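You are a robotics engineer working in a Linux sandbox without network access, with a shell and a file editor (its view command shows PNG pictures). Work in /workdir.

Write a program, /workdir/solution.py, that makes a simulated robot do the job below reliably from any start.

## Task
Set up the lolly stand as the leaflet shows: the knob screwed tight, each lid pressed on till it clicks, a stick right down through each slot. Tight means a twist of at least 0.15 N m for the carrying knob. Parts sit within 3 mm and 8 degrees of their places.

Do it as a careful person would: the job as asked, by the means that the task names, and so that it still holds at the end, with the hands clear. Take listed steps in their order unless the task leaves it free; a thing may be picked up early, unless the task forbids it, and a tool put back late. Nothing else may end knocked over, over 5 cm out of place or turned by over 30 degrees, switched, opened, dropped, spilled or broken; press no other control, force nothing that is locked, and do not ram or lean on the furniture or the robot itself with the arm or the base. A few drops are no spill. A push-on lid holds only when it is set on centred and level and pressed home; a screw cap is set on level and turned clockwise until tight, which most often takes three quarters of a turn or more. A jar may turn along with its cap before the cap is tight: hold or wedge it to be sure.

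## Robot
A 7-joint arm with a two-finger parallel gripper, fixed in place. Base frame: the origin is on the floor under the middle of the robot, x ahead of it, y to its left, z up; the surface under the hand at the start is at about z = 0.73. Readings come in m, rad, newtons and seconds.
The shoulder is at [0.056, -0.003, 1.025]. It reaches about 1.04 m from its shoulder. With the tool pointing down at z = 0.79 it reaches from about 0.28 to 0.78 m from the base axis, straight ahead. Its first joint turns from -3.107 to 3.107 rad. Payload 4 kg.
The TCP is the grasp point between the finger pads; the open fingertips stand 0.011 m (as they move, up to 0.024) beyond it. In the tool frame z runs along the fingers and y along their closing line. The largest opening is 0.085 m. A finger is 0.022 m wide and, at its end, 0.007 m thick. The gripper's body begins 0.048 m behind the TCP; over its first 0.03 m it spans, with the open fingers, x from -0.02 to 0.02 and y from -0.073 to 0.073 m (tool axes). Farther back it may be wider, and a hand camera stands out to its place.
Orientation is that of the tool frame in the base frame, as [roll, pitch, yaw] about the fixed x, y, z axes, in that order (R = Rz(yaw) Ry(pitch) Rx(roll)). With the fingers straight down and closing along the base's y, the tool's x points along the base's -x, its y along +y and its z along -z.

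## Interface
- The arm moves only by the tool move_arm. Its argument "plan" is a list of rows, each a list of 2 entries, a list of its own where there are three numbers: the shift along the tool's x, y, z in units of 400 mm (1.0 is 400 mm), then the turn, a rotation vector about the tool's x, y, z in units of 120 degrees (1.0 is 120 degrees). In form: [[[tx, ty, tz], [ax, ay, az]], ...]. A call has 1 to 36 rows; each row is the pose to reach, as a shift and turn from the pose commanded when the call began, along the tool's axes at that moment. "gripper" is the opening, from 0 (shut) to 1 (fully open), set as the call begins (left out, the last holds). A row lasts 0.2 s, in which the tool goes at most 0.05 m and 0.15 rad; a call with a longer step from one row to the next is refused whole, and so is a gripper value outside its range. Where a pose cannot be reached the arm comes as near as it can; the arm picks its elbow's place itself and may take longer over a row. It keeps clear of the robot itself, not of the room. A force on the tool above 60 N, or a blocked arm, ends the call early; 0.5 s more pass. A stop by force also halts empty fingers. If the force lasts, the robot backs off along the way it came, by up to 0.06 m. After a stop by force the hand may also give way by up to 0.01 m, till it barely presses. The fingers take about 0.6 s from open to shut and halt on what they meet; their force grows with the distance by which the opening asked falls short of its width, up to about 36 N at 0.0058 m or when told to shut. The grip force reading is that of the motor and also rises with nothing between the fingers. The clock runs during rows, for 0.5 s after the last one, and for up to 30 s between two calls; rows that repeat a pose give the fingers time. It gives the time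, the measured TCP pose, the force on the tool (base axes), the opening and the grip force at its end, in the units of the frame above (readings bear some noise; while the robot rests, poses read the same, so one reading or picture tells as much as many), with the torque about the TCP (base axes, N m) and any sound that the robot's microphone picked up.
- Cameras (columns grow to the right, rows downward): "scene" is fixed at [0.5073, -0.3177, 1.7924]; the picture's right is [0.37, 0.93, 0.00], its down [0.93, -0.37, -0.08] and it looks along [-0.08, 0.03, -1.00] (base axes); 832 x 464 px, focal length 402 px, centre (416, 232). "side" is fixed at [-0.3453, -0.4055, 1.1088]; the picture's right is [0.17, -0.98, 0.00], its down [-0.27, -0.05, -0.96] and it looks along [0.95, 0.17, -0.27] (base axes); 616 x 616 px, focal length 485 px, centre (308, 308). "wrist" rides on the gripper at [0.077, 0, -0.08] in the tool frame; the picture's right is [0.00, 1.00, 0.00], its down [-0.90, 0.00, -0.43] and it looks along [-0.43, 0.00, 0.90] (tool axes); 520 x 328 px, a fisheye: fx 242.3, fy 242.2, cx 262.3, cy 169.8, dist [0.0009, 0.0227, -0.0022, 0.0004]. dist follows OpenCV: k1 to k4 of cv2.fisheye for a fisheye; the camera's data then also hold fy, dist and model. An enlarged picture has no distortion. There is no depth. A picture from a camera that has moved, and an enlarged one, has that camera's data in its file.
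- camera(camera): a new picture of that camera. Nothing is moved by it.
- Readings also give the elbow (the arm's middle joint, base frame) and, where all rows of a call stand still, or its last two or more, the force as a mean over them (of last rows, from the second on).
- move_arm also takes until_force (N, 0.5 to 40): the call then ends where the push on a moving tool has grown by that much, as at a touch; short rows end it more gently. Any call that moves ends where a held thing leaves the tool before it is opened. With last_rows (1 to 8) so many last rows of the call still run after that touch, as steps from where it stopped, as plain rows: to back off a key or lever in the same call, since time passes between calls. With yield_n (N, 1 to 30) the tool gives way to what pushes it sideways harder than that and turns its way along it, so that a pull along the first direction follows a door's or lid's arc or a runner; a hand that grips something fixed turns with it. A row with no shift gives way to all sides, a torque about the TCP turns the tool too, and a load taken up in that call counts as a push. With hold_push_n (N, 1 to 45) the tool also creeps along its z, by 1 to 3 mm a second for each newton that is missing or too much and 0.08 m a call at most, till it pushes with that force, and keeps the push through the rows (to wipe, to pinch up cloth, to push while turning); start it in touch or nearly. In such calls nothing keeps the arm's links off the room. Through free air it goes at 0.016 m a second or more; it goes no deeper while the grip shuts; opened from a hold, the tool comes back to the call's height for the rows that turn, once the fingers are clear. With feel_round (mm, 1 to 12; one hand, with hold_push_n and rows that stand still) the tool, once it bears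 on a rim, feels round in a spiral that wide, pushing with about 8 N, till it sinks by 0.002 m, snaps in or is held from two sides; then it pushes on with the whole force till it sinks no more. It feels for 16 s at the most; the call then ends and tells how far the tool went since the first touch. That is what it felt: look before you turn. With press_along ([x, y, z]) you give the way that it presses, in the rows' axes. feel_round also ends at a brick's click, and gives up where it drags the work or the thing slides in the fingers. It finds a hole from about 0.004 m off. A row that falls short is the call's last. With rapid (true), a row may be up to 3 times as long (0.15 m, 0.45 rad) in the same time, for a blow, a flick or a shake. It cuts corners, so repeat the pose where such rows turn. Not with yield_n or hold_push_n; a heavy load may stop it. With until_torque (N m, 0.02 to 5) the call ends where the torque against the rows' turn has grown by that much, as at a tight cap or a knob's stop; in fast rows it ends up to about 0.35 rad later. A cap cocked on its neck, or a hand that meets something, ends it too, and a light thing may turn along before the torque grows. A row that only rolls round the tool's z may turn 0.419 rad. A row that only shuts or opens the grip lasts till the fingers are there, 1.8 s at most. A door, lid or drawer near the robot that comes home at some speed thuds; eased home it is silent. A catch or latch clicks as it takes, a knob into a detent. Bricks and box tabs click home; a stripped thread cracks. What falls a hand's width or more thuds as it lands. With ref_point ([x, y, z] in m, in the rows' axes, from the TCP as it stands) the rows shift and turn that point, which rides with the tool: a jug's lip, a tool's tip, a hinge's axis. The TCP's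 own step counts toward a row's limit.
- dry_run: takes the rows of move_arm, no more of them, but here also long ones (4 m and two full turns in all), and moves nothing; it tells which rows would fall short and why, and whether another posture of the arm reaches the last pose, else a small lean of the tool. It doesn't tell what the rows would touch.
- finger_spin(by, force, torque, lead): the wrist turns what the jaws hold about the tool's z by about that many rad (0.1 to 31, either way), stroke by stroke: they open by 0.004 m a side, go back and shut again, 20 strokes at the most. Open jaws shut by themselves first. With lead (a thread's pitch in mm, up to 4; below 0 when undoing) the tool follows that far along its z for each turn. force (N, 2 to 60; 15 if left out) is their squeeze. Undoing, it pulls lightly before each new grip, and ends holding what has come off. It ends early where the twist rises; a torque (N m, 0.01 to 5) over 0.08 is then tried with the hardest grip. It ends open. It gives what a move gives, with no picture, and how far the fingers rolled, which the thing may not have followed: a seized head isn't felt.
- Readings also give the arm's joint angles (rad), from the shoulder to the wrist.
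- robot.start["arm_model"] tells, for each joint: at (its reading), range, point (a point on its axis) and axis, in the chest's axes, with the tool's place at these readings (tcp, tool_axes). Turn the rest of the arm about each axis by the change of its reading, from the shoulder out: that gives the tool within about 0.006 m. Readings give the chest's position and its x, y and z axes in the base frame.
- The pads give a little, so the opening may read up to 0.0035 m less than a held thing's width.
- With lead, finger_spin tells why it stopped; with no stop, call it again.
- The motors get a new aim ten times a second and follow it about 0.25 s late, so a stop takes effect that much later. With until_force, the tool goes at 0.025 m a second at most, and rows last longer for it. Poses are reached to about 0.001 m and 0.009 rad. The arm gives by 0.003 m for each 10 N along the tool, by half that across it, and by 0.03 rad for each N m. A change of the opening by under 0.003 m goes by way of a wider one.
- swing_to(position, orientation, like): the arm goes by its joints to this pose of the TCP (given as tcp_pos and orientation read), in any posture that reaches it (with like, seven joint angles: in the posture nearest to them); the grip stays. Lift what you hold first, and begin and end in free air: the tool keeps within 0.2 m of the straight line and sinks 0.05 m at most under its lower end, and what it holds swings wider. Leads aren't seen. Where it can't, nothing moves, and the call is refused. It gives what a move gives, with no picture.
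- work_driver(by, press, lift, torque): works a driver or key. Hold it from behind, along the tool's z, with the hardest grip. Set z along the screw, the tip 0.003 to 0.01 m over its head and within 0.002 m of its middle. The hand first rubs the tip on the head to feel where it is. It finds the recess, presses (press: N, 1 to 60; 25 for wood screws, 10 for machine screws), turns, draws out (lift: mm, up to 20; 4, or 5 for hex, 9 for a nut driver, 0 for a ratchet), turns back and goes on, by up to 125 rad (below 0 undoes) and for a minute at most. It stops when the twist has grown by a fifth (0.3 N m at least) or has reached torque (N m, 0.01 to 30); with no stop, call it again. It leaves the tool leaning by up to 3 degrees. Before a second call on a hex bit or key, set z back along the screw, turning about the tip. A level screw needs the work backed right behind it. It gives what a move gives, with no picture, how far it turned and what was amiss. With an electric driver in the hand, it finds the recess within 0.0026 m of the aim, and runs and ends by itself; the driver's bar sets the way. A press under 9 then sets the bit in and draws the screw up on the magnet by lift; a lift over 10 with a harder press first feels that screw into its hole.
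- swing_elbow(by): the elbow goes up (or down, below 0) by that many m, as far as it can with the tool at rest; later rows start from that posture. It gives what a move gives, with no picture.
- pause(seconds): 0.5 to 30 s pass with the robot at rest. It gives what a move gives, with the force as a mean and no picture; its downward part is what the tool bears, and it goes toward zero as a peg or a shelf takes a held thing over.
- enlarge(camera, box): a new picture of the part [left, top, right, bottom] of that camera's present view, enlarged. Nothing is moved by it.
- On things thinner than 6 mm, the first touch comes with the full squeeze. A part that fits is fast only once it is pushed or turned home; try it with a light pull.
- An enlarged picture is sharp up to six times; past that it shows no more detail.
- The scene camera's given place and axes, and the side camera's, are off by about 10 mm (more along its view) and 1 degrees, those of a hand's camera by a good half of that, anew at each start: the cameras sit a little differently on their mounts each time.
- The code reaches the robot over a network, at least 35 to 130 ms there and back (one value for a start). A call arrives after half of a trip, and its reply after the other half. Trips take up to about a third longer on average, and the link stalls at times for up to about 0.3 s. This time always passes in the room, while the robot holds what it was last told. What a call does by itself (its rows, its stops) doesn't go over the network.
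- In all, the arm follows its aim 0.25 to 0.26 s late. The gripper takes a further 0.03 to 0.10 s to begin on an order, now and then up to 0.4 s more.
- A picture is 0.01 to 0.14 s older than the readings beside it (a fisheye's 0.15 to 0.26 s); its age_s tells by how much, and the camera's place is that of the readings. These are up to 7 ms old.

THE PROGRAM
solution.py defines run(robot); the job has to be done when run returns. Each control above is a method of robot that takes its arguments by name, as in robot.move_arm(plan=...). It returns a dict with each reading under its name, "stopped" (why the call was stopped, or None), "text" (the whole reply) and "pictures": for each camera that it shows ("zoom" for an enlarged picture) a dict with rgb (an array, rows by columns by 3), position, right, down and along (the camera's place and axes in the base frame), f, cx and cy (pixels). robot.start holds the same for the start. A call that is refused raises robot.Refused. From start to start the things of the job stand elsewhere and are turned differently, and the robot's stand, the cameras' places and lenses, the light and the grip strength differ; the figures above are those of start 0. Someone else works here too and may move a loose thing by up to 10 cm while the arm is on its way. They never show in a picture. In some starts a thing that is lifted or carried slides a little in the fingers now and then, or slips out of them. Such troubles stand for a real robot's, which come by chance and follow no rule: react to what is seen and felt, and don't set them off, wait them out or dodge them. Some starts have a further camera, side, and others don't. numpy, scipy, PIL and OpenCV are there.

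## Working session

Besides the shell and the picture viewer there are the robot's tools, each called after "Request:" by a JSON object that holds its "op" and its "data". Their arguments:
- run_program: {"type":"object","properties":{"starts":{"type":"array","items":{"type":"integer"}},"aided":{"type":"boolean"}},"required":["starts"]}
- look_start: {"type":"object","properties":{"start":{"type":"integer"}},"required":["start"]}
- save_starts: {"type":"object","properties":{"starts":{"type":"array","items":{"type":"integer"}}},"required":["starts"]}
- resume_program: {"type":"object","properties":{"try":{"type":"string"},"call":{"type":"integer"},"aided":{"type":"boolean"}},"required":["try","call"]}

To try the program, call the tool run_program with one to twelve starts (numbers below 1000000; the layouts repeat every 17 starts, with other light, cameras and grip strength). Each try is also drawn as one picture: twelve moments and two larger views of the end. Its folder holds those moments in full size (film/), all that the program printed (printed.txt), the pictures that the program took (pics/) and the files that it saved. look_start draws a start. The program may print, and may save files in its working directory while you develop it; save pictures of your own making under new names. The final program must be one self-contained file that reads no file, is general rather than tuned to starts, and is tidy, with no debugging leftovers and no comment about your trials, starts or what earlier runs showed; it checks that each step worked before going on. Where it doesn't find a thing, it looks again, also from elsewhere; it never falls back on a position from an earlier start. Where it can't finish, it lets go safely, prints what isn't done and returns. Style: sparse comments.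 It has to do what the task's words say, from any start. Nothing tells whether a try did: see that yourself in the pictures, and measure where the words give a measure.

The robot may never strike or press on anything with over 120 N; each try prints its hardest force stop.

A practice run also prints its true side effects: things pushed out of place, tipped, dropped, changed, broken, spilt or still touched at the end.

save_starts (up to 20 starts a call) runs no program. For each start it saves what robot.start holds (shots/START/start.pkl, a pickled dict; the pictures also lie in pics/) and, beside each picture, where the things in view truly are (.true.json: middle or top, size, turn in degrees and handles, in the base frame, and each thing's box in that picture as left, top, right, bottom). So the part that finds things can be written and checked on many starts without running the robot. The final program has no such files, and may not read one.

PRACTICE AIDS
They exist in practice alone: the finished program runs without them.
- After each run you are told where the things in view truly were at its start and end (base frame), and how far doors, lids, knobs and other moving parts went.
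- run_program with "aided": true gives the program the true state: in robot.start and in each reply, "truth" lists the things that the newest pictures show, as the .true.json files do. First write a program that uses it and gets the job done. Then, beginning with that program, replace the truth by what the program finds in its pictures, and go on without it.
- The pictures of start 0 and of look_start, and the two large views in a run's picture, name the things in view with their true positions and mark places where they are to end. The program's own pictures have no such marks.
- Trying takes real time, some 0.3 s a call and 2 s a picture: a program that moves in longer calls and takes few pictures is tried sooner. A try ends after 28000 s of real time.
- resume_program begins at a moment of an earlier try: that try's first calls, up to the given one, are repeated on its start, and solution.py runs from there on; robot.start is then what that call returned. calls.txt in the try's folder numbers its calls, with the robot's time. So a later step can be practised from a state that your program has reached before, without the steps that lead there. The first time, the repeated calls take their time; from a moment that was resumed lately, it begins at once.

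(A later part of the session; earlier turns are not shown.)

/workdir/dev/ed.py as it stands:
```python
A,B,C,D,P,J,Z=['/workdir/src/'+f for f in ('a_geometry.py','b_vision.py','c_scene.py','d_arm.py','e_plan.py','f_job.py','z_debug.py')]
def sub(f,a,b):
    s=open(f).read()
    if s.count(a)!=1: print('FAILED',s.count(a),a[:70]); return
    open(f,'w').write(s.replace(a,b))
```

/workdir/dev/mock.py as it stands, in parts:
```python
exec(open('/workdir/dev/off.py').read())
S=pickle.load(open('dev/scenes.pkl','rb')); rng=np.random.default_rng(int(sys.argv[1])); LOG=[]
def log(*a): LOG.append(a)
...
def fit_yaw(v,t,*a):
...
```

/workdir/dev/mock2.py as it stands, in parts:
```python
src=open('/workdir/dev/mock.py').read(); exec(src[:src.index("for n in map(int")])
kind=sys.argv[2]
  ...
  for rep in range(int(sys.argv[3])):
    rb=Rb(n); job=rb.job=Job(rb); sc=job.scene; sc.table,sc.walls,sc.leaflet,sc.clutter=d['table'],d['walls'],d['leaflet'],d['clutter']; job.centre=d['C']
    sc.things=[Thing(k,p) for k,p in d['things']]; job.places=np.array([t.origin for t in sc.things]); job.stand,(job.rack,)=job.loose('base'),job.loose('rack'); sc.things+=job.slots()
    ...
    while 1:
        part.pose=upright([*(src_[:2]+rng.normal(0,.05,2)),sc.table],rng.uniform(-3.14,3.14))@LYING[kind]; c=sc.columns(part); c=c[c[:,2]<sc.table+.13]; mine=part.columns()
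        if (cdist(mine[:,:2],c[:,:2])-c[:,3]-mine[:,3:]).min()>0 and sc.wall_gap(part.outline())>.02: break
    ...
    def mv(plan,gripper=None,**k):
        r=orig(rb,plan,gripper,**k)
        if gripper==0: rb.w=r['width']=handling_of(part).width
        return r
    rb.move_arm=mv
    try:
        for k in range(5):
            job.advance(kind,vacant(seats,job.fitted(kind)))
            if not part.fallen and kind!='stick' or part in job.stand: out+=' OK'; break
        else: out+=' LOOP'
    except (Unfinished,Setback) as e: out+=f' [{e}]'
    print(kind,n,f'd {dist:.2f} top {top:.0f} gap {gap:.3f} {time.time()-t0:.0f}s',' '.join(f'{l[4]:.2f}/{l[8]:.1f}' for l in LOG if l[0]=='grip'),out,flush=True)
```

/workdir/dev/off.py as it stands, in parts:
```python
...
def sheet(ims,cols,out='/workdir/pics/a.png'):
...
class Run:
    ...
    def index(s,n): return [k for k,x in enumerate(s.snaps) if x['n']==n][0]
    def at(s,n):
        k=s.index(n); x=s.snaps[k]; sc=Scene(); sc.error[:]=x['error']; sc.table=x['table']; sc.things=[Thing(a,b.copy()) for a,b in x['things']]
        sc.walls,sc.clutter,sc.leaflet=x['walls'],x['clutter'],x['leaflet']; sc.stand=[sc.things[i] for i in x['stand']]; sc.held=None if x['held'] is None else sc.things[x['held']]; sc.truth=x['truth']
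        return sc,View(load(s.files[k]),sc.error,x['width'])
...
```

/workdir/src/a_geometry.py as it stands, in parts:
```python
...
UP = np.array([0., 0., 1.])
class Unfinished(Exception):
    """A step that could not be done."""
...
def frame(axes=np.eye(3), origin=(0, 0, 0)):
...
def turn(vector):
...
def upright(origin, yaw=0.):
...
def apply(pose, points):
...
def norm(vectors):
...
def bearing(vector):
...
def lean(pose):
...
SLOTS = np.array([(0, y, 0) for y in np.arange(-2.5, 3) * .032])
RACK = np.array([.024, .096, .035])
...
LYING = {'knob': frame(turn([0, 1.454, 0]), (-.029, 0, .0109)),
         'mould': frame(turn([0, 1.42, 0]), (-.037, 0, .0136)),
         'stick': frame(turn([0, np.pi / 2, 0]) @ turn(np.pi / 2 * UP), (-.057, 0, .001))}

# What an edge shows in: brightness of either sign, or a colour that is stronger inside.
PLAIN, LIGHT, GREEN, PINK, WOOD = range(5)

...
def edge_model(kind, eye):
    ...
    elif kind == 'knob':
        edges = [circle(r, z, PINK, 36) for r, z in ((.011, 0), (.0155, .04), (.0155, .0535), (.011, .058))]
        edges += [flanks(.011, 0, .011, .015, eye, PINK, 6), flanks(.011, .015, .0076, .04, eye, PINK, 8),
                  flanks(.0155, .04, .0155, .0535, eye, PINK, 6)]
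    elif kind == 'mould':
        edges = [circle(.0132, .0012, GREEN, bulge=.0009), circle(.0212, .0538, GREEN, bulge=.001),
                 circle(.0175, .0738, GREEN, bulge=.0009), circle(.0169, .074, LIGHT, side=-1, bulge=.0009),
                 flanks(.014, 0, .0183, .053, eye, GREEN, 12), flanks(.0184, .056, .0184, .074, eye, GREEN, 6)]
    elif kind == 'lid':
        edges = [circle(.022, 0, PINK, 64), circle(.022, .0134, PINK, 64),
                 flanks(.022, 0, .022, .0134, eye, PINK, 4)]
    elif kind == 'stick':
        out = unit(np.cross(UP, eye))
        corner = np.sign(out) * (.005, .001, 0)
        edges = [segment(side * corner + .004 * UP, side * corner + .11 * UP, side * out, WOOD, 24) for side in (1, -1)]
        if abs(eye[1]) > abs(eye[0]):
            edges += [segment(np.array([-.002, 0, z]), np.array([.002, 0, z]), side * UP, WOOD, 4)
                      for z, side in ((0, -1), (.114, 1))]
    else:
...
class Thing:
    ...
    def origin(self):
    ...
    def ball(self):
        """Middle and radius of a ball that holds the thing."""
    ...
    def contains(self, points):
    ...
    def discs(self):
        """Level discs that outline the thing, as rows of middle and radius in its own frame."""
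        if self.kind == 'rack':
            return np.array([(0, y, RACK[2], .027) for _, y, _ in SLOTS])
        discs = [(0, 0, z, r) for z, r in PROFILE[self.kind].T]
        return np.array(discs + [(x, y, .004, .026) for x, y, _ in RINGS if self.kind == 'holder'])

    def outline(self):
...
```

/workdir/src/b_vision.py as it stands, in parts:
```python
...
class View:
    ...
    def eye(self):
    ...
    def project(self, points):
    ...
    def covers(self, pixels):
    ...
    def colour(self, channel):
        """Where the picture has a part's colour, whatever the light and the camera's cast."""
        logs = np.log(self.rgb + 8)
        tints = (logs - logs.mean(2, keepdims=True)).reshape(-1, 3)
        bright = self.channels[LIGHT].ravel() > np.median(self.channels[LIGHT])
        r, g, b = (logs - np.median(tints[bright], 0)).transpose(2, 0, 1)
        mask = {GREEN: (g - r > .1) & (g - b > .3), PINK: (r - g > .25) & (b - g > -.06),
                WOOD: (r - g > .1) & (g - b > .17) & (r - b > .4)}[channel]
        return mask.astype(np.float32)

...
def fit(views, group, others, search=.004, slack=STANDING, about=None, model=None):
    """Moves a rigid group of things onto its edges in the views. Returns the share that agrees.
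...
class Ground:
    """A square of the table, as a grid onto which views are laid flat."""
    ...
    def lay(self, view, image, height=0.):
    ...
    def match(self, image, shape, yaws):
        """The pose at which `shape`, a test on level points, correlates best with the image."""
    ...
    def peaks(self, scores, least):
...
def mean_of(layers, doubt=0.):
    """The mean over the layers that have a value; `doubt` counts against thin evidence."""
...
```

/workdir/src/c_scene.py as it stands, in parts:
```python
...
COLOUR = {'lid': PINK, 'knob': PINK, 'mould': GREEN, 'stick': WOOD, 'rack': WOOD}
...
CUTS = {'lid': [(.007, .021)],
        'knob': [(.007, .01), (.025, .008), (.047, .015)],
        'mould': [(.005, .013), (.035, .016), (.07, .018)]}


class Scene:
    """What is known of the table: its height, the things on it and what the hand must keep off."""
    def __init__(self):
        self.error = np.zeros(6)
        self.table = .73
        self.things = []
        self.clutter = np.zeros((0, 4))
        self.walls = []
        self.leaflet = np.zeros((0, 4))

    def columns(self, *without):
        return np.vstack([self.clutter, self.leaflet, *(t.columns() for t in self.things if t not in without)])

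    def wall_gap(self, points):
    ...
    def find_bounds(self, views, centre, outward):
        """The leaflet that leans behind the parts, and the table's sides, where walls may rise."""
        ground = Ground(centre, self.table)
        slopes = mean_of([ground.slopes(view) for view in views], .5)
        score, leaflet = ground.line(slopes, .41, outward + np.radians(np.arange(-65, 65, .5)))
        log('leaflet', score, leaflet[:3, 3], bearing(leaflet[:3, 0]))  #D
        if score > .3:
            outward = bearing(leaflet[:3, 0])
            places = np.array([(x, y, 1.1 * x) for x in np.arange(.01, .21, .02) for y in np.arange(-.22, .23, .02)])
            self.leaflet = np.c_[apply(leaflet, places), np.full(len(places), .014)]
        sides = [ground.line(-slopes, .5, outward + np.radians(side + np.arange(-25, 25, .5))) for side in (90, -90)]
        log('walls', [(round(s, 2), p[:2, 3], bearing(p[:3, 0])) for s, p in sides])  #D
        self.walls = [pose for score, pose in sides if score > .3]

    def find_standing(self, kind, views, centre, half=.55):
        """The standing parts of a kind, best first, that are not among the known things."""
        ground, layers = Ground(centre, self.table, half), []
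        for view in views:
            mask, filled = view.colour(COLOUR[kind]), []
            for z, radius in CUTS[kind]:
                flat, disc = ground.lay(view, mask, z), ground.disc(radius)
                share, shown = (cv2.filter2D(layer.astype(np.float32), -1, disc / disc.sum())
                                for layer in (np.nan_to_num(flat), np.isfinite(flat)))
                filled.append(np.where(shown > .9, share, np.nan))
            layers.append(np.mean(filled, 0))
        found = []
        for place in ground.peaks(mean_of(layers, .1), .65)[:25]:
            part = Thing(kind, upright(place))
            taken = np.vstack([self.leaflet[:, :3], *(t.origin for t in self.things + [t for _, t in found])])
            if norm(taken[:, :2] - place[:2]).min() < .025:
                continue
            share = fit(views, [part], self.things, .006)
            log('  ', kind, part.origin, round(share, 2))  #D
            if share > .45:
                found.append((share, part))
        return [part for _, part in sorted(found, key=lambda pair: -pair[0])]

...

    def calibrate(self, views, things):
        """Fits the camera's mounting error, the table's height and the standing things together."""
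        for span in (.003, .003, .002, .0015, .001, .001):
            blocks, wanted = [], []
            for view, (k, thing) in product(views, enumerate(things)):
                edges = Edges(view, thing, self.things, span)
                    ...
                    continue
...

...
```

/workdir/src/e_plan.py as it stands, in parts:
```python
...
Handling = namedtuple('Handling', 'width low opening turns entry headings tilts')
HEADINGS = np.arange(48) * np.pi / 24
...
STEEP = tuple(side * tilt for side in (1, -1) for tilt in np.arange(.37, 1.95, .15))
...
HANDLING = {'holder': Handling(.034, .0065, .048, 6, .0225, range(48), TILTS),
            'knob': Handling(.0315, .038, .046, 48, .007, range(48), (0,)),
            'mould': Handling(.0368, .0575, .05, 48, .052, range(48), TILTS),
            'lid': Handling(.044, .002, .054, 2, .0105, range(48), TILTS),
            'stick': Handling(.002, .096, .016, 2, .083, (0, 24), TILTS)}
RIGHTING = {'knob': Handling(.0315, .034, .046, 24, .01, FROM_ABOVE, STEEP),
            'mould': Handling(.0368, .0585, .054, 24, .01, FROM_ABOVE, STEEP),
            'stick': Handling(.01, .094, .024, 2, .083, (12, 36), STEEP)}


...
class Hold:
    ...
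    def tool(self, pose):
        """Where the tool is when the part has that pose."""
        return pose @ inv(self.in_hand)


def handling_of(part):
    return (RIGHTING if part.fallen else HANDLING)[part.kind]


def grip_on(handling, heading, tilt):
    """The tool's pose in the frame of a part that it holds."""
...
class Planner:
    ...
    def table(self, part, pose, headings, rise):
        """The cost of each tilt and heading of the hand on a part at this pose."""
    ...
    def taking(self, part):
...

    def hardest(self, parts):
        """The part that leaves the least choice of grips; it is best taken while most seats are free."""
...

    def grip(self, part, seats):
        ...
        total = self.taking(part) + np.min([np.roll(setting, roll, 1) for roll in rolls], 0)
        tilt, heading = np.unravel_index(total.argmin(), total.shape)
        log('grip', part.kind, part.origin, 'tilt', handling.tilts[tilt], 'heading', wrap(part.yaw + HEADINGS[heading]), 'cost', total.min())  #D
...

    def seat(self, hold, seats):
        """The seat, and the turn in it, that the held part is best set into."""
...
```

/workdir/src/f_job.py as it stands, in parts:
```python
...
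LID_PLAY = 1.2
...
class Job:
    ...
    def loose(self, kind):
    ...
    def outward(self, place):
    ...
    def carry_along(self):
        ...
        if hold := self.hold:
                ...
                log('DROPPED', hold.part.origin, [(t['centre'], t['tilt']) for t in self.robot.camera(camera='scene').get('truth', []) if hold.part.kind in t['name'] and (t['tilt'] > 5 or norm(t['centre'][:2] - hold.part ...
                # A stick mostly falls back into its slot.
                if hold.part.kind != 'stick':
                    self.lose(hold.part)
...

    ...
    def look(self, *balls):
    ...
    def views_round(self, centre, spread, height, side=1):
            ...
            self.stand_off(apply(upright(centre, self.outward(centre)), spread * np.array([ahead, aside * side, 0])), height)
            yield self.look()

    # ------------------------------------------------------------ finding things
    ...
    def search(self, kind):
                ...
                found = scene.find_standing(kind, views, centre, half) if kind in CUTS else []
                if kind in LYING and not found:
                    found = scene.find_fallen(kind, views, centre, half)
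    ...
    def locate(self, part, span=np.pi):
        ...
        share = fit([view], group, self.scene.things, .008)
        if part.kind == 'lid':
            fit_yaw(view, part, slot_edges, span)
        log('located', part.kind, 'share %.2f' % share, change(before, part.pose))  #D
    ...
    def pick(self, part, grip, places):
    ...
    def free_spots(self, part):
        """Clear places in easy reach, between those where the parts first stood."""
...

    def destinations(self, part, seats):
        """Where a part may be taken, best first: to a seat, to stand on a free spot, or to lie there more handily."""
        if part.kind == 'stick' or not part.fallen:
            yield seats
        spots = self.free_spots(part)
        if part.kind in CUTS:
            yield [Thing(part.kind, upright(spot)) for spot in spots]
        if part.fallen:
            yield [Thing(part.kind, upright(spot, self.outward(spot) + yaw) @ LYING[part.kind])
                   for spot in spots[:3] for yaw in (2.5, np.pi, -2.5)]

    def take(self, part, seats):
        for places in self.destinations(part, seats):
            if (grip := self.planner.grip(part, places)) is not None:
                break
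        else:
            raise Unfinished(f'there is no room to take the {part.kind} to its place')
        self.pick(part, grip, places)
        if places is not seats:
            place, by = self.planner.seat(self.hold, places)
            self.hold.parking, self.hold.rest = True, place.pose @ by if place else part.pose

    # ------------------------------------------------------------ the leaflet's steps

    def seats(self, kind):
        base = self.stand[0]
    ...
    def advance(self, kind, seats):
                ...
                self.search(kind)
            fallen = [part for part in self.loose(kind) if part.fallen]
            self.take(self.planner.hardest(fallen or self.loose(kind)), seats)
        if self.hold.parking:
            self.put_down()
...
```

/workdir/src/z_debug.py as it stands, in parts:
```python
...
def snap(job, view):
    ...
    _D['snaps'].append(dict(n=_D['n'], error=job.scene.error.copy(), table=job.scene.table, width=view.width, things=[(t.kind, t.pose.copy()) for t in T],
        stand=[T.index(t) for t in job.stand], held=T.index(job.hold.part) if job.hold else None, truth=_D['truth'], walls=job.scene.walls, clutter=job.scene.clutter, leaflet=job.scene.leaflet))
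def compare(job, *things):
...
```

```bash
cd /workdir && cp -r src dev/src_017 && python - <<'E'
exec(open('dev/ed.py').read())
sub(A,"""         'stick': frame(turn([0, np.pi / 2, 0]) @ turn(np.pi / 2 * UP), (-.057, 0, .001))}
""","""         'lid': frame(turn([0, np.pi / 2, 0]), (-.011, 0, .022)),
         'stick': frame(turn([0, np.pi / 2, 0]) @ turn(np.pi / 2 * UP), (-.057, 0, .001))}
UPTURNED_LID = frame(turn([0, np.pi, 0]), .022 * UP)
""")
sub(A,"[(0, y, RACK[2], .027) for _, y, _ in SLOTS]","[(0, y, z, .027) for _, y, _ in SLOTS for z in (0, RACK[2])]")
# scene
sub(C,"""        self.leaflet = np.zeros((0, 4))

    def columns(self, *without):
        return np.vstack([self.clutter, self.leaflet, *(t.columns() for t in self.things if t not in without)])
""","""        self.leaflets = []

    def columns(self, *without):
        return np.vstack([self.clutter, *(np.c_[apply(pose, LEAFLET), np.full(len(LEAFLET), .014)] for pose in self.leaflets),
                          *(thing.columns() for thing in self.things if thing not in without)])
""")
sub(C,"""        'mould': [(.005, .013), (.035, .016), (.07, .018)]}
""","""        'mould': [(.005, .013), (.035, .016), (.07, .018)]}
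# Points on the leaning leaflet, from the middle of its foot.
LEAFLET = np.array([(x, y, 1.1 * x) for x in np.arange(.01, .21, .02) for y in np.arange(-.22, .23, .02)])
""")
sub(C,"""            outward = bearing(leaflet[:3, 0])
            places = np.array([(x, y, 1.1 * x) for x in np.arange(.01, .21, .02) for y in np.arange(-.22, .23, .02)])
            self.leaflet = np.c_[apply(leaflet, places), np.full(len(places), .014)]
""","""            self.leaflets, outward = [leaflet], bearing(leaflet[:3, 0])
""")
s=open(C).read(); a=s.index("    def find_standing"); b=s.index("    def calibrate(self")
s=s[:a]+'''    def unexplained(self, view, kind):
        """Where a view has the colour of that kind of part; NaN where a known thing accounts for it."""
        mask = view.colour(COLOUR[kind])
        for thing in self.things:
            pixels = view.project(thing.outline())
            if COLOUR.get(thing.kind) == COLOUR[kind] and view.covers(pixels).any():
                cv2.fillConvexPoly(mask, cv2.convexHull(pixels.astype(np.int32)), np.nan)
        return mask

    def off_leaflet(self, ground, scores):
        """The scores without those that the leaflet's drawings cast on the ground behind it."""
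        for pose in self.leaflets:
            x, y, _ = np.moveaxis(apply(inv(pose), ground.points), -1, 0)
            scores = np.where((x > 0) & (abs(y) < .21 + x / 3), 0, scores)
        return scores

    def best_fit(self, kind, poses, views, searches):
        """Of several guesses at a part's pose the one that fits best, with the share of its edges that agree."""
        parts = [Thing(kind, pose) for pose in poses]
        shares = [[fit(views, [part], self.things, search) for search in searches][-1] for part in parts]
        log('  ', kind, parts[np.argmax(shares)].ball()[0], np.round(shares, 2))  #D
        return max(shares), parts[np.argmax(shares)]

    def find_standing(self, kind, views, centre, half=.55):
        """The parts of a kind that stand on end, best first, and are not among the known things."""
        ground, layers = Ground(centre, self.table, half), []
        for view in views:
            mask, filled = self.unexplained(view, kind), []
            for z, radius in CUTS[kind]:
                flat, disc = ground.lay(view, mask, z), ground.disc(radius)
                share, shown = (cv2.filter2D(layer.astype(np.float32), -1, disc / disc.sum())
                                for layer in (np.nan_to_num(flat), np.isfinite(flat)))
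                filled.append(np.where(shown > .9, share, np.nan))
            layers.append(np.mean(filled, 0))
        found, ends = [], [np.eye(4)] + [UPTURNED_LID] * (kind == 'lid')
        for place in ground.peaks(self.off_leaflet(ground, mean_of(layers, .1)), .65)[:25]:
            if all(norm(thing.origin[:2] - place[:2]) > .025 for thing in self.things + [part for _, part in found]):
                share, part = self.best_fit(kind, [upright(place) @ end for end in ends], views, [.006])
                found += [(share, part)] * (share > .45)
        return [part for _, part in sorted(found, key=lambda pair: -pair[0])]

    def find_fallen(self, kind, views, centre, half):
        """A part of that kind that lies on its side, if there is one."""
        ground, shape = Ground(centre, self.table, half), Thing(kind, LYING[kind])
        height = shape.ball()[0][2]
        image = self.off_leaflet(ground, mean_of([ground.lay(view, self.unexplained(view, kind), height) for view in views], .3))
        for _ in range(3):
            score, pose = ground.match(image ** 2, lambda points: shape.contains(points + height * UP), np.radians(np.arange(0, 180, 6)))
            log('fallen', kind, score)  #D
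            if score < .45:
                break
            poses = [pose @ upright((0, 0, 0), yaw) @ shape.pose for yaw in (0, np.pi)]
            if kind == 'stick':
                poses = [max(poses, key=lambda pose: norm(pose[:3, 3]))]
            share, part = self.best_fit(kind, poses, views, [.01, .005])
            if share > .3:
                return [part]
            image[norm(ground.points - pose[:3, 3]) < .04] = 0
        return []

'''+s[b:]
open(C,'w').write(s)
# plan
sub(P,"""            'stick': Handling(.01, .094, .024, 2, .083, (12, 36), STEEP)}
""","""            'lid': Handling(.044, .002, .054, 24, .01, (46, 0, 2, 22, 24, 26), STEEP),
            'stick': Handling(.01, .094, .024, 2, .083, (12, 36), STEEP)}
UPENDING = Handling(.044, -.008, .054, 24, .01, range(0, 48, 2), (2.15, 2.25, 2.35, 2.45, -2.15, -2.25, -2.35, -2.45))
""")
sub(P,"    return (RIGHTING if part.fallen else HANDLING)[part.kind]","    return UPENDING if lean(part.pose) > 2.5 else (RIGHTING if part.fallen else HANDLING)[part.kind]")
s=open(P).read(); a=s.index("    def hardest"); b=s.index("        tilt, heading = np.unravel_index(total")
s=s[:a]+'''    def setting(self, part, seats):
        """The cost of each tilt and heading of the hand for setting a part into the best of the seats."""
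        handling = handling_of(part)
        rolls = range(0, len(HEADINGS), len(HEADINGS) // handling.turns)
        headings = sorted({(heading + roll) % len(HEADINGS) for heading in handling.headings for roll in rolls})
        tables = [self.table(part, seat.pose, headings, handling.entry + .04) for seat in seats]
        return np.min([np.roll(table, roll, 1) for table in tables for roll in rolls] or [np.inf], 0)

    def in_order(self, parts):
        """Fallen parts first, then those with the least choice of grips, while most seats are free."""
        def rank(part):
            choice = np.exp(-self.taking(part)).sum()
            return not part.fallen, choice if choice > .3 else 1e3 - choice

        return sorted(parts, key=rank)

    def grip(self, part, seats):
        """The grip that serves best both to take the part and to set it into one of the seats, if any does."""
        handling, total = handling_of(part), self.taking(part) + self.setting(part, seats)
'''+s[b:]
open(P,'w').write(s)
# job
sub(J,"""                # A stick mostly falls back into its slot.
""","""                # A stick may have dropped back into its slot, so it is tried for there first.
""")
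sub(J,"""                if kind in LYING and not found:""","""                if kind in LYING and not found:""")
sub(J,"""        if part.kind == 'lid':
            fit_yaw(view, part, slot_edges, span)""","""        if part.kind == 'lid' and not part.fallen:
            fit_yaw(view, part, slot_edges, span)""")
sub(J,"""        if kind == 'lid':
            fit_yaw(view, part, slot_edges, LID_PLAY)
        hold""","""        if hold.handling is HANDLING['lid']:
            fit_yaw(view, part, slot_edges, LID_PLAY)
        hold""")
s=open(J).read(); a=s.index("    def destinations"); b=s.index("    # ------------------------------------------------------------ the leaflet's")
s=s[:a]+'''    def destinations(self, part, seats):
        """Where a part may be taken, best first: to a seat, to stand on a free spot, or to lie there more handily."""
        if not part.fallen:
            yield seats
        spots = self.free_spots(part)
        yield (goals := [Thing(part.kind, upright(spot)) for spot in spots] if part.kind in CUTS else seats)
        if part.fallen:
            lying = [Thing(part.kind, upright(spot, self.outward(spot) + yaw) @ LYING[part.kind])
                     for spot in spots[:4] for yaw in (1.6, 2.4, np.pi, -2.4, -1.6)]
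            onward = self.planner.setting(Thing(part.kind, LYING[part.kind]), goals)
            yield [thing for thing in lying if np.min(self.planner.taking(thing) + onward) < 15]

    def take(self, kind, seats):
        """Picks up the first loose part that can be brought nearer to a seat."""
        for part in self.planner.in_order(self.loose(kind)):
            for places in self.destinations(part, seats):
                if (grip := self.planner.grip(part, places)) is not None:
                    self.pick(part, grip, places)
                    if places is not seats:
                        place, by = self.planner.seat(self.hold, places)
                        self.hold.parking, self.hold.rest = True, place.pose @ by if place else part.pose
                    return
        raise Unfinished(f'there is no room to take a {kind} to its place')

'''+s[b:]
open(J,'w').write(s)
sub(J,"""            fallen = [part for part in self.loose(kind) if part.fallen]
            self.take(self.planner.hardest(fallen or self.loose(kind)), seats)
""","""            self.take(kind, seats)
""")
sub(Z,"leaflet=job.scene.leaflet)","leaflets=job.scene.leaflets)")
s=open('dev/off.py').read()
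s=s.replace("sc.walls,sc.clutter,sc.leaflet=x['walls'],x['clutter'],x['leaflet']","sc.walls,sc.clutter,sc.leaflets=x['walls'],x['clutter'],leaflets(x)")
s+='''
def leaflets(x):
    if 'leaflets' in x: return x['leaflets']
    L=x['leaflet']
    if not len(L): return []
    yaw=bearing(L[23,:3]-L[0,:3]); return [upright(L[0,:3]-turn(yaw*UP)@LEAFLET[0],yaw)]
'''
open('dev/off.py','w').write(s)
for f in ('dev/mock.py','dev/mock2.py'):
    s=open(f).read().replace("sc.leaflet,","sc.leaflets,").replace("d['leaflet']","leaflets(d)")
    if 'mock2' in f: s=s.replace("@LYING[kind]; c=","@(UPTURNED_LID if kind=='lid' else LYING[kind]); c=")
    open(f,'w').write(s)
E
cat > /tmp/t1.py <<'E'
exec(open('/workdir/dev/off.py').read())
def test(run,ns,kind,centre,half=.3):
    r=Run(run); sc,_=r.at(ns[-1]); views=[r.at(n)[1] for n in ns]
    print('==',run,ns); t=time.time()
    f=sc.find_standing(kind,views,np.array(centre),half) if kind in CUTS else []
    if not f: f=sc.find_fallen(kind,views,np.array(centre),half)
    print('->',[(p.ball()[0],round(lean(p.pose),2)) for p in f],round(time.time()-t,1))
for run in ('017_start35','017_start40','017_start42','017_start37'):
    r=Run(run); print(run,[x['n'] for x,f in zip(r.snaps,r.files) if 'wrist' in f and x['n']>180])
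test('017_start35',[232,234,236],'lid',[.55,.32,.73])
test('017_start35',[318,320,322],'lid',[.55,.21,.73])
test('017_start42',[224,226,228],'lid',[.54,.41,.73])
test('017_start42',[270,272,274,276],'lid',[.54,.21,.73],.6)
test('017_start37',[384,386,388],'stick',[.72,-.22,.73])
test('017_start37',[388,390,392,394],'stick',[.72,-.22,.73])
test('017_start40',[188,190,192],'lid',[.57,.62,.73])
test('017_start40',[200,202,204,206],'lid',[.57,.62,.73])
E
python /tmp/t1.py
```

```text
017_start35 [193, 195, 197, 212, 214, 216, 232, 234, 236, 241, 243, 245, 318, 320, 322]
017_start40 [188, 190, 192, 194, 196, 198, 200, 202, 204, 206, 216, 218, 220, 230, 232, 234, 244, 246, 248, 259, 261, 263, 273, 275, 277, 288, 290, 292, 302, 304, 306, 320, 322, 324, 334, 336, 338, 348, 350, 352, 363, 365, 367, 377, 379, 381, 392, 394, 396, 406, 408, 410, 421, 423, 425, 435, 437, 439, 452, 454, 456, 467, 469, 471]
017_start42 [186, 188, 190, 205, 207, 209, 224, 226, 228, 236, 238, 240, 242, 244, 249, 251, 253, 255, 257, 259, 264, 266, 268, 270, 272, 274, 276]
017_start37 [188, 190, 192, 207, 209, 211, 226, 228, 230, 270, 272, 274, 384, 386, 388, 390, 392, 394]
== 017_start35 [232, 234, 236]
   lid [0.5669 0.261  0.741 ] [0.46 0.82]Traceback (most recent call last):
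  File "/tmp/t1.py", line 10, in <module>
    test('017_start35',[232,234,236],'lid',[.55,.32,.73])
    ~~~~^^^^^^^^^^^^^^^^^^^^^^^^^^^^^^^^^^^^^^^^^^^^^^^^^
  File "/tmp/t1.py", line 5, in test
    f=sc.find_standing(kind,views,np.array(centre),half) if kind in CUTS else []
      ~~~~~~~~~~~~~~~~^^^^^^^^^^^^^^^^^^^^^^^^^^^^^^^^^^
  File "/workdir/src/c_scene.py", line 140, in find_standing
    found += [(share, part)] * (share > .45)
             ~~~~~~~~~~~~~~~~^~~~~~~~~~~~~~~
TypeError: can't multiply sequence by non-int of type 'numpy.bool'
```

```bash
cd /workdir && python - <<'E'
exec(open('dev/ed.py').read())
sub(C,"""                found += [(share, part)] * (share > .45)
""","""                if share > .45:
                    found.append((share, part))
""")
E
python /tmp/t1.py | tail -n +5; (python dev/mock2.py 1 lid 2 > /tmp/ml.txt 2>&1 & python dev/mock2.py 1 stick 2 > /tmp/ms.txt 2>&1; wait); cut -c1-170 /tmp/ml.txt /tmp/ms.txt
```

```text
== 017_start35 [232, 234, 236]
   lid [0.5669 0.261  0.741 ] [0.46 0.82]
-> [(array([0.5669, 0.261 , 0.741 ]), np.float64(3.14))] 0.4
== 017_start35 [318, 320, 322]
   lid [0.567 0.261 0.741] [0.33 0.9 ]
-> [(array([0.567, 0.261, 0.741]), np.float64(3.14))] 0.3
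== 017_start42 [224, 226, 228]
   lid [0.537  0.3655 0.7418] [0.48 0.72]
-> [(array([0.537 , 0.3655, 0.7418]), np.float64(3.14))] 0.4
== 017_start42 [270, 272, 274, 276]
   lid [0.537  0.3652 0.7418] [0.3  0.78]
-> [(array([0.537 , 0.3652, 0.7418]), np.float64(3.14))] 0.8
== 017_start37 [384, 386, 388]
fallen stick 0.5342357
   stick [ 0.705  -0.3588  0.7309] [0.14]
fallen stick 0.50487584
   stick [ 0.7031 -0.3069  0.7309] [0.11]
fallen stick 0.4102216
-> [] 0.8
== 017_start37 [388, 390, 392, 394]
fallen stick 0.5218011
   stick [ 0.703  -0.3519  0.7309] [0.1]
fallen stick 0.45082638
   stick [ 0.5814 -0.3342  0.7309] [0.21]
fallen stick 0.42591932
-> [] 0.9
== 017_start40 [188, 190, 192]
fallen lid 0.79751265
   lid [0.536  0.5547 0.7523] [0.36 0.41]
-> [(array([0.536 , 0.5547, 0.7523]), np.float64(1.57))] 0.8
== 017_start40 [200, 202, 204, 206]
   lid [0.5346 0.5556 0.7413] [0.51 0.74]
-> [(array([0.5346, 0.5556, 0.7413]), np.float64(3.14))] 0.5
Still running in the background as job /tmp/bash_jobs.1000/063b5fd960a6 (pid 6264).
```

```bash
cd /workdir && cut -c1-170 /tmp/ml.txt /tmp/ms.txt; cat > /tmp/t2.py <<'E'
exec(open('/workdir/dev/off.py').read())
r=Run('017_start37'); ims=[]
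for n in (384,386,388):
    sc,v=r.at(n); m=sc.unexplained(v,'stick'); im=v.raw.copy(); ims.append(im); o=im.copy(); o[np.isnan(m)]=(0,0,255); o[m==1]=(255,0,0); ims.append(o)
    p=v.project(np.array([.634,-.095,.731])).astype(int); print(p, v.rgb[p[1],p[0]-3:p[0]+4].round())
sheet(ims,2)
E
python /tmp/t2.py
```

```text
lid 0 d 0.48 top -165 gap 0.102 19s 2.15/inf -2.25/2.3 -0.67/2.5  OK
lid 1 d 0.49 top 133 gap 0.068 76s 2.15/inf -2.25/2.3 0.37/inf 0.37/inf 0.00/0.6 0.37/inf 0.37/inf 0.00/0.5 0.00/0.5 0.37/inf 0.37/inf -0.30/1.2 -0.30/1.2 0.37/inf 0.37/i
lid 1 d 0.36 top 119 gap 0.094 14s 2.15/inf -2.25/2.4 0.97/2.7  OK
lid 2 d 0.48 top -145 gap 0.226 8s 2.15/inf -2.25/2.3 -0.67/2.5  OK
lid 2 d 0.42 top 91 gap 0.067 28s 2.15/inf -2.25/2.4 0.37/inf -1.57/1.5 -0.67/2.4  OK
lid 3 d 0.65 top 18 gap 0.009 71s 2.15/inf 2.45/3.2 0.37/inf 0.37/inf -0.15/1.0 -0.15/1.1 0.37/inf 0.37/inf 0.00/0.5 0.00/0.5 0.37/inf 0.37/inf 0.00/0.5 0.00/0.6 0.37/inf
lid 3 d 0.49 top 27 gap 0.068 30s 2.15/inf -2.25/2.3 0.37/inf -1.57/1.5 -0.67/2.4  OK
lid 5 d 0.44 top 39 gap 0.050 21s 2.15/inf -2.25/2.4 0.97/2.7  OK
lid 5 d 0.27 top -129 gap 0.138 21s 2.15/inf -2.25/2.5 0.97/2.7  OK
lid 6 d 0.67 top 19 gap 0.014 49s 2.15/inf 2.45/2.8 0.37/inf 0.37/inf 0.00/1.2 0.00/1.4 0.37/inf 0.37/inf 0.00/1.2 0.00/1.3 0.37/inf 0.37/inf  [there is no room to take a
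lid 6 d 0.64 top -16 gap 0.019 13s 2.15/inf -2.25/2.5 0.97/3.1  OK
lid 7 d 0.55 top -44 gap 0.032 12s 2.15/inf -2.25/2.3 0.97/2.8  OK
lid 7 d 0.42 top -80 gap 0.125 24s 2.15/inf -2.25/2.4 0.37/inf -1.57/1.5 -0.67/2.5  OK
lid 8 d 0.41 top 17 gap 0.031 40s 2.15/inf -2.25/2.4 0.37/inf 0.37/inf -0.30/1.1 -0.30/1.1 0.37/inf 0.37/inf 0.00/1.1 0.37/inf 0.37/inf  [there is no room to take a lid t
lid 8 d 0.45 top -52 gap 0.204 8s 2.15/inf -2.25/2.4 -0.67/2.5  OK
lid 9 d 0.62 top -102 gap 0.024 25s 2.15/inf -2.25/2.8 0.37/inf -1.57/1.5 0.97/2.8  OK
lid 9 d 0.58 top -60 gap 0.016 45s 2.15/inf -2.25/2.3 0.37/inf 0.37/inf 0.00/0.5 0.00/0.4 0.37/inf 0.37/inf 0.00/1.1 0.37/inf 0.37/inf  [there is no room to take a lid to
lid 10 d 0.47 top -83 gap 0.042 47s 2.15/inf -2.25/2.3 0.37/inf 0.37/inf -0.30/1.1 -0.30/1.0 0.37/inf 0.37/inf  [there is no room to take a lid to its place]
lid 10 d 0.36 top 50 gap 0.086 22s 2.15/inf -2.25/2.4 0.97/2.8  OK
lid 11 d 0.45 top 161 gap 0.088 11s 2.15/inf -2.25/2.3 -0.67/2.4  OK
lid 11 d 0.41 top 143 gap 0.259 11s 2.15/inf -2.25/2.4 0.37/inf 0.37/inf  [there is no room to take a lid to its place]
lid 12 d 0.58 top 115 gap 0.025 34s 2.15/inf -2.25/2.3 0.37/inf -1.57/1.5 -0.67/2.4  OK
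lid 12 d 0.56 top 154 gap 0.017 75s 2.15/inf -2.25/2.5 0.37/inf 0.37/inf 0.00/0.6 0.00/0.5 0.37/inf 0.37/inf 0.00/1.1 0.00/1.1 0.37/inf 0.37/inf  [there is no room to tak
stick 0 d 0.66 top 104 gap 0.025 0s 1.42/15.3  OK
stick 0 d 0.80 top -95 gap 0.009 2s 0.37/inf 0.37/inf 0.25/1.3  [the fingers have not closed well on the stick]
stick 1 d 0.60 top 80 gap 0.017 2s 0.37/inf 0.37/inf 0.12/1.0  [the fingers have not closed well on the stick]
stick 1 d 0.53 top -28 gap 0.036 2s 0.37/inf 1.87/2.8 -0.82/3.3  OK
stick 2 d 0.86 top -134 gap 0.017 2s 0.37/inf 0.37/inf 0.25/1.1  [the fingers have not closed well on the stick]
stick 2 d 0.87 top -86 gap 0.040 1s 0.37/inf 0.37/inf  [there is no room to take a stick to its place]
stick 3 d 0.60 top -62 gap 0.013 1s 0.37/inf 0.37/inf  [there is no room to take a stick to its place]
stick 3 d 0.74 top -37 gap 0.031 1s 0.37/inf 0.37/inf  [there is no room to take a stick to its place]
stick 5 d 0.62 top -159 gap 0.022 0s -0.82/3.0  OK
stick 5 d 0.61 top 67 gap 0.003 1s 0.37/inf 0.37/inf 0.12/1.0  [the fingers have not closed well on the stick]
stick 6 d 0.63 top 88 gap 0.012 0s 1.57/6.3  OK
stick 6 d 0.63 top -90 gap 0.008 2s 0.37/inf 0.37/inf 0.12/1.0  [the fingers have not closed well on the stick]
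stick 7 d 0.71 top 21 gap 0.031 1s 0.37/inf 0.37/inf 0.00/0.8  [the fingers have not closed well on the stick]
stick 7 d 0.61 top 124 gap 0.027 0s -0.82/3.2  OK
stick 8 d 0.55 top -78 gap 0.049 0s -1.12/4.4  OK
stick 8 d 0.64 top 105 gap 0.012 2s 0.37/inf 0.37/inf 0.12/0.9  [the fingers have not closed well on the stick]
stick 9 d 0.68 top 93 gap 0.030 1s 0.37/inf 0.37/inf 0.00/0.8  [the fingers have not closed well on the stick]
stick 9 d 0.62 top -60 gap 0.001 0s 1.57/5.3  OK
stick 10 d 0.77 top -25 gap 0.042 1s 0.37/inf 0.37/inf 0.25/1.1  [the fingers have not closed well on the stick]
stick 10 d 0.60 top 69 gap 0.017 1s 0.37/inf 0.37/inf  [there is no room to take a stick to its place]
stick 11 d 0.66 top 110 gap 0.016 1s 0.37/inf 0.37/inf 0.12/0.9  [the fingers have not closed well on the stick]
stick 11 d 0.67 top 161 gap 0.024 0s -0.97/3.4  OK
stick 12 d 0.77 top 91 gap 0.013 2s 0.37/inf 0.37/inf 0.25/1.2  [the fingers have not closed well on the stick]
stick 12 d 0.85 top -121 gap 0.022 1s 0.37/inf 0.37/inf 0.25/0.7  [the fingers have not closed well on the stick]
[223 256] [[47. 48. 45.]
 [47. 48. 44.]
 [46. 47. 44.]
 [44. 44. 42.]
 [38. 39. 37.]
 [33. 33. 32.]
 [34. 34. 34.]]
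[140 262] [[241. 224. 173.]
 [216. 201. 156.]
 [178. 165. 129.]
 [131. 121.  94.]
 [ 87.  80.  62.]
 [ 59.  55.  44.]
 [ 49.  47.  40.]]Traceback (most recent call last):
  File "/tmp/t2.py", line 5, in <module>
    p=v.project(np.array([.634,-.095,.731])).astype(int); print(p, v.rgb[p[1],p[0]-3:p[0]+4].round())
                                                                   ~~~~~^^^^^^^^^^^^^^^^^^^^
IndexError: index 356 is out of bounds for axis 0 with size 328
```

View /workdir/pics/a.png

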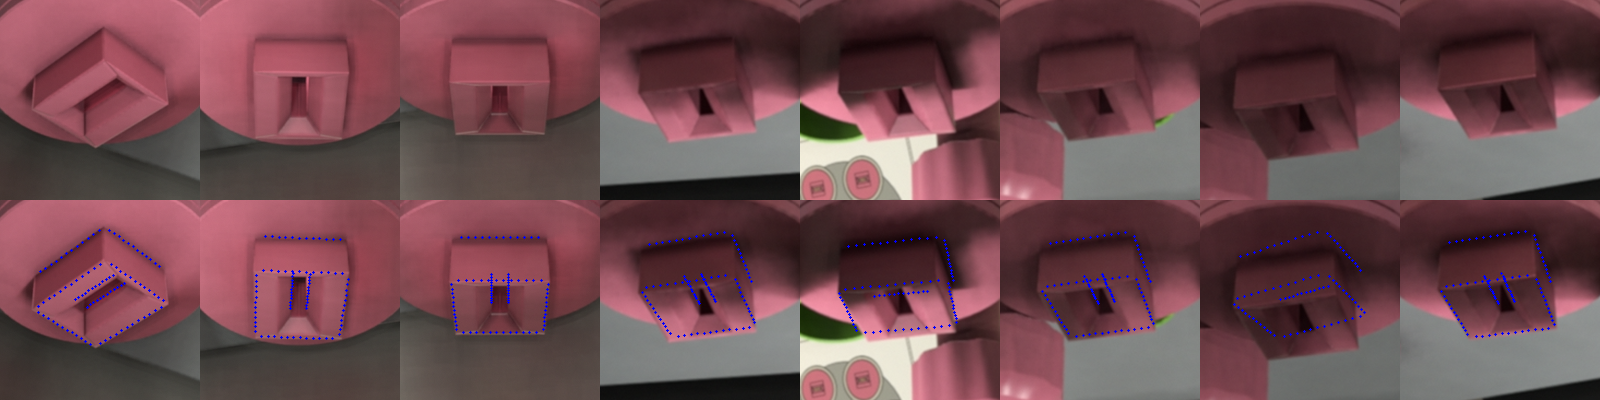

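```bash
cd /workdir && python - <<'E'
exec(open('dev/ed.py').read())
sub(P,'''        return pose @ inv(self.in_hand)
''','''        return pose @ inv(self.in_hand)

    def park(self, place, by):
        """Marks the part to be put down: on a new place, if there is one, turned about its own axis."""
        self.parking = True
        if place:
            self.rest, self.gripped, self.in_hand = place.pose, self.gripped @ inv(by), self.in_hand @ inv(by)
''')
sub(J,"""                        place, by = self.planner.seat(self.hold, places)
                        self.hold.parking, self.hold.rest = True, place.pose @ by if place else part.pose
""","""                        self.hold.park(*self.planner.seat(self.hold, places))
""")
s=open('dev/mock2.py').read().replace("handling_of(part).width","job.cur.width").replace("    rb.move_arm=mv\n","    rb.move_arm=mv\n    def pk(p,g,pl): job.cur=handling_of(p); return Job.pick(job,p,g,pl)\n    job.pick=pk\n").replace("range(5)","range(9)")
open('dev/mock2.py','w').write(s)
E
sed -i 's/; print(p, v.rgb.*//' /tmp/t2.py; sed -i 's/(384,386,388)/(386,390,392)/' /tmp/t2.py; python /tmp/t2.py
```

```text
(no output)
```

View /workdir/pics/a.png

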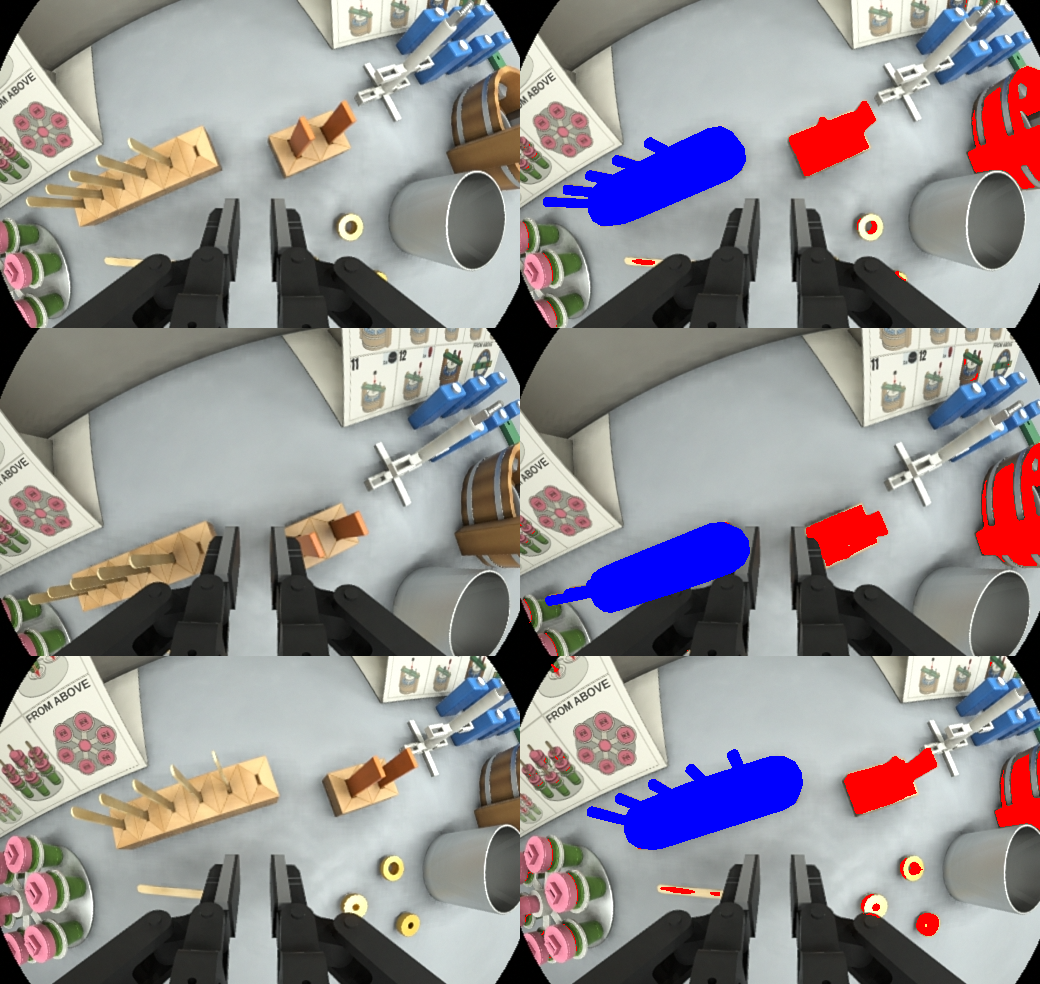

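```bash
cd /workdir && python - <<'E'
exec(open('dev/ed.py').read())
sub(A,"PLAIN, LIGHT, GREEN, PINK, WOOD = range(5)","PLAIN, LIGHT, GREEN, PINK, WOOD, PALE_WOOD = range(6)")
sub(B,"""(r - b > .4)}[channel]""","""(r - b > .4), PALE_WOOD: (r > g) & (g - b > .13)}[channel]""")
sub(C,"""        mask = view.colour(COLOUR[kind])
        for thing in self.things:
            pixels""","""        mask = view.colour(PALE_WOOD if kind == 'stick' else COLOUR[kind])
        for thing in self.things:
            pixels""")
sub(J,"""height)
            yield self.look()""","""height)
            if self.arm.width < .08 and self.arm.pose[2, 3] > self.scene.table + .16:
                self.arm.grip(.085)
            yield self.look()""")
E
python /tmp/t1.py | grep -A8 "== 017_start37" | head -20; (timeout 550 python dev/mock2.py 1 lid 1 > /tmp/ml.txt 2>&1 & timeout 550 python dev/mock2.py 1 stick 2 > /tmp/ms.txt 2>&1; wait); cat /tmp/ml.txt /tmp/ms.txt | sed 's# [0-9.]*/inf##g' | cut -c1-170
```

```text
== 017_start37 [384, 386, 388]
fallen stick 0.50208026
   stick [ 0.7074 -0.3591  0.7309] [0.21]
fallen stick 0.4623925
   stick [ 0.6342 -0.0941  0.7309] [1.]
-> [(array([ 0.6342, -0.0941,  0.7309]), np.float64(1.57))] 0.6
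== 017_start37 [388, 390, 392, 394]
fallen stick 0.91940314
   stick [ 0.634  -0.0949  0.7309] [1.]
-> [(array([ 0.634 , -0.0949,  0.7309]), np.float64(1.57))] 0.4
== 017_start40 [188, 190, 192]
fallen lid 0.79751265
   lid [0.536  0.5547 0.7523] [0.36 0.41]
-> [(array([0.536 , 0.5547, 0.7523]), np.float64(1.57))] 0.5
== 017_start40 [200, 202, 204, 206]
lid 0 d 0.48 top -165 gap 0.102 20s -2.25/2.3 -0.67/2.5  OK
lid 1 d 0.38 top -83 gap 0.073 10s -2.25/2.4 -0.67/2.4  OK
lid 2 d 0.45 top 148 gap 0.055 19s -2.25/2.3 -0.67/2.5  OK
lid 3 d 0.41 top 169 gap 0.030 12s -2.25/2.5 0.97/2.7  OK
lid 5 d 0.35 top 17 gap 0.063 18s -2.25/2.4 0.97/2.7  OK
lid 6 d 0.56 top 84 gap 0.007 13s -2.25/2.3 0.97/3.1  OK
lid 7 d 0.68 top -73 gap 0.013 15s -2.25/2.3 -0.67/2.5  OK
lid 8 d 0.47 top 39 gap 0.094 10s -2.25/2.3 0.97/2.7  OK
lid 10 d 0.50 top 41 gap 0.011 19s -2.25/2.3 -0.67/2.5  OK
lid 11 d 0.60 top -128 gap 0.056 14s -2.25/2.3 0.82/2.6  OK
lid 12 d 0.50 top -28 gap 0.011 19s -2.25/2.3 -0.67/2.5  OK
stick 0 d 0.66 top 104 gap 0.025 0s 1.42/15.3  OK
stick 0 d 0.80 top -95 gap 0.009 3s 0.25/1.3 0.25/4.7 0.12/1.9  [there is no room to take a stick to its place]
stick 1 d 0.60 top 80 gap 0.017 5s 0.12/1.0 0.12/0.9 0.12/0.5 0.12/0.5  [there is no room to take a stick to its place]
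stick 1 d 0.53 top -28 gap 0.036 2s 1.87/2.8 -0.82/3.3  OK
stick 2 d 0.86 top -134 gap 0.017 7s 0.25/1.1 0.12/1.1 0.12/1.1 0.12/1.0 0.12/1.3  [there is no room to take a stick to its place]
stick 2 d 0.87 top -86 gap 0.040 1s  [there is no room to take a stick to its place]
stick 3 d 0.60 top -62 gap 0.013 0s  [there is no room to take a stick to its place]
stick 3 d 0.74 top -37 gap 0.031 1s  [there is no room to take a stick to its place]
stick 5 d 0.62 top -159 gap 0.022 0s -0.82/3.0  OK
stick 5 d 0.61 top 67 gap 0.003 3s 0.12/1.0 0.12/0.5 0.12/0.5  [there is no room to take a stick to its place]
stick 6 d 0.63 top 88 gap 0.012 0s 1.57/6.3  OK
stick 6 d 0.63 top -90 gap 0.008 5s 0.12/1.0 0.12/0.5 0.12/1.3  [there is no room to take a stick to its place]
stick 7 d 0.71 top 21 gap 0.031 3s 0.00/0.8 0.12/1.0 0.12/0.5 0.25/0.8 0.12/1.5  [there is no room to take a stick to its place]
stick 7 d 0.61 top 124 gap 0.027 0s -0.82/3.2  OK
stick 8 d 0.55 top -78 gap 0.049 0s -1.12/4.4  OK
stick 8 d 0.64 top 105 gap 0.012 8s 0.12/0.9 0.00/0.8 0.00/0.9 0.12/0.5 0.00/0.4  [there is no room to take a stick to its place]
stick 9 d 0.68 top 93 gap 0.030 6s 0.00/0.8 0.00/0.9 0.00/0.9 0.00/0.4 0.00/0.4  [there is no room to take a stick to its place]
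stick 9 d 0.62 top -60 gap 0.001 0s 1.57/5.3  OK
stick 10 d 0.77 top -25 gap 0.042 4s 0.25/1.1 0.25/1.1 0.12/0.6  [there is no room to take a stick to its place]
stick 10 d 0.60 top 69 gap 0.017 1s  [there is no room to take a stick to its place]
stick 11 d 0.66 top 110 gap 0.016 4s 0.12/0.9 0.12/1.0 0.00/0.7  [there is no room to take a stick to its place]
stick 11 d 0.67 top 161 gap 0.024 0s -0.97/3.4  OK
stick 12 d 0.77 top 91 gap 0.013 5s 0.25/1.2 0.12/0.7 0.12/0.5  [there is no room to take a stick to its place]
stick 12 d 0.85 top -121 gap 0.022 3s 0.25/0.7 0.25/0.9  [there is no room to take a stick to its place]
```

```bash
cd /workdir && sed -e "s/    except (Unfinished,Setback) as e: out+=f' \[{e}\]'/    except (Unfinished,Setback) as e:\n        fl=Thing(kind,part.pose@frame(turn([0,np.pi,0]),.114*UP)); keep=part.pose; t1=job.planner.taking(part).min(); part.pose=fl.pose; t2=job.planner.taking(part).min(); part.pose=keep; on=job.planner.setting(part,vacant(seats,job.fitted(kind))); out+=f' take {t1:.1f} flipped {t2:.1f} onward {np.round(on.min(1)[np.r_[0:5,11:16]],0)} seat d {norm((vacant(seats,job.fitted(kind))[0].pose[:3,3]-job.arm.shoulder)[:2]):.2f}'/" dev/mock2.py > /tmp/mock3.py && python /tmp/mock3.py 1 stick 2 | grep -v OK | sed -E 's# -?[0-9.]*/[0-9inf.]*##g' | cut -c1-200
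```

```text
Traceback (most recent call last):
  File "/tmp/mock3.py", line 30, in <module>
    job.advance(kind,vacant(seats,job.fitted(kind)))
    ~~~~~~~~~~~^^^^^^^^^^^^^^^^^^^^^^^^^^^^^^^^^^^^^
  File "/workdir/src/f_job.py", line 498, in advance
    self.take(kind, seats)
    ~~~~~~~~~^^^^^^^^^^^^^
  File "/workdir/src/f_job.py", line 474, in take
    raise Unfinished(f'there is no room to take a {kind} to its place')
Unfinished: there is no room to take a stick to its place

During handling of the above exception, another exception occurred:

Traceback (most recent call last):
  File "/tmp/mock3.py", line 34, in <module>
    fl=Thing(kind,part.pose@frame(turn([0,np.pi,0]),.114*UP)); keep=part.pose; t1=job.planner.taking(part).min(); part.pose=fl.pose; t2=job.planner.taking(part).min(); part.pose=keep; on=job.planner.setting(part,vacant(seats,job.fitted(kind))); out+=f' take {t1:.1f} flipped {t2:.1f} onward {np.round(on.min(1)[np.r_[0:5,11:16]],0)} seat d {norm((vacant(seats,job.fitted(kind))[0].pose[:3,3]-job.arm.shoulder)[:2]):.2f}'
                                                                                                                                                                                                                                                                                                             ~~~~~~^^^
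numpy.exceptions.AxisError: axis 1 is out of bounds for array of dimension 0
```

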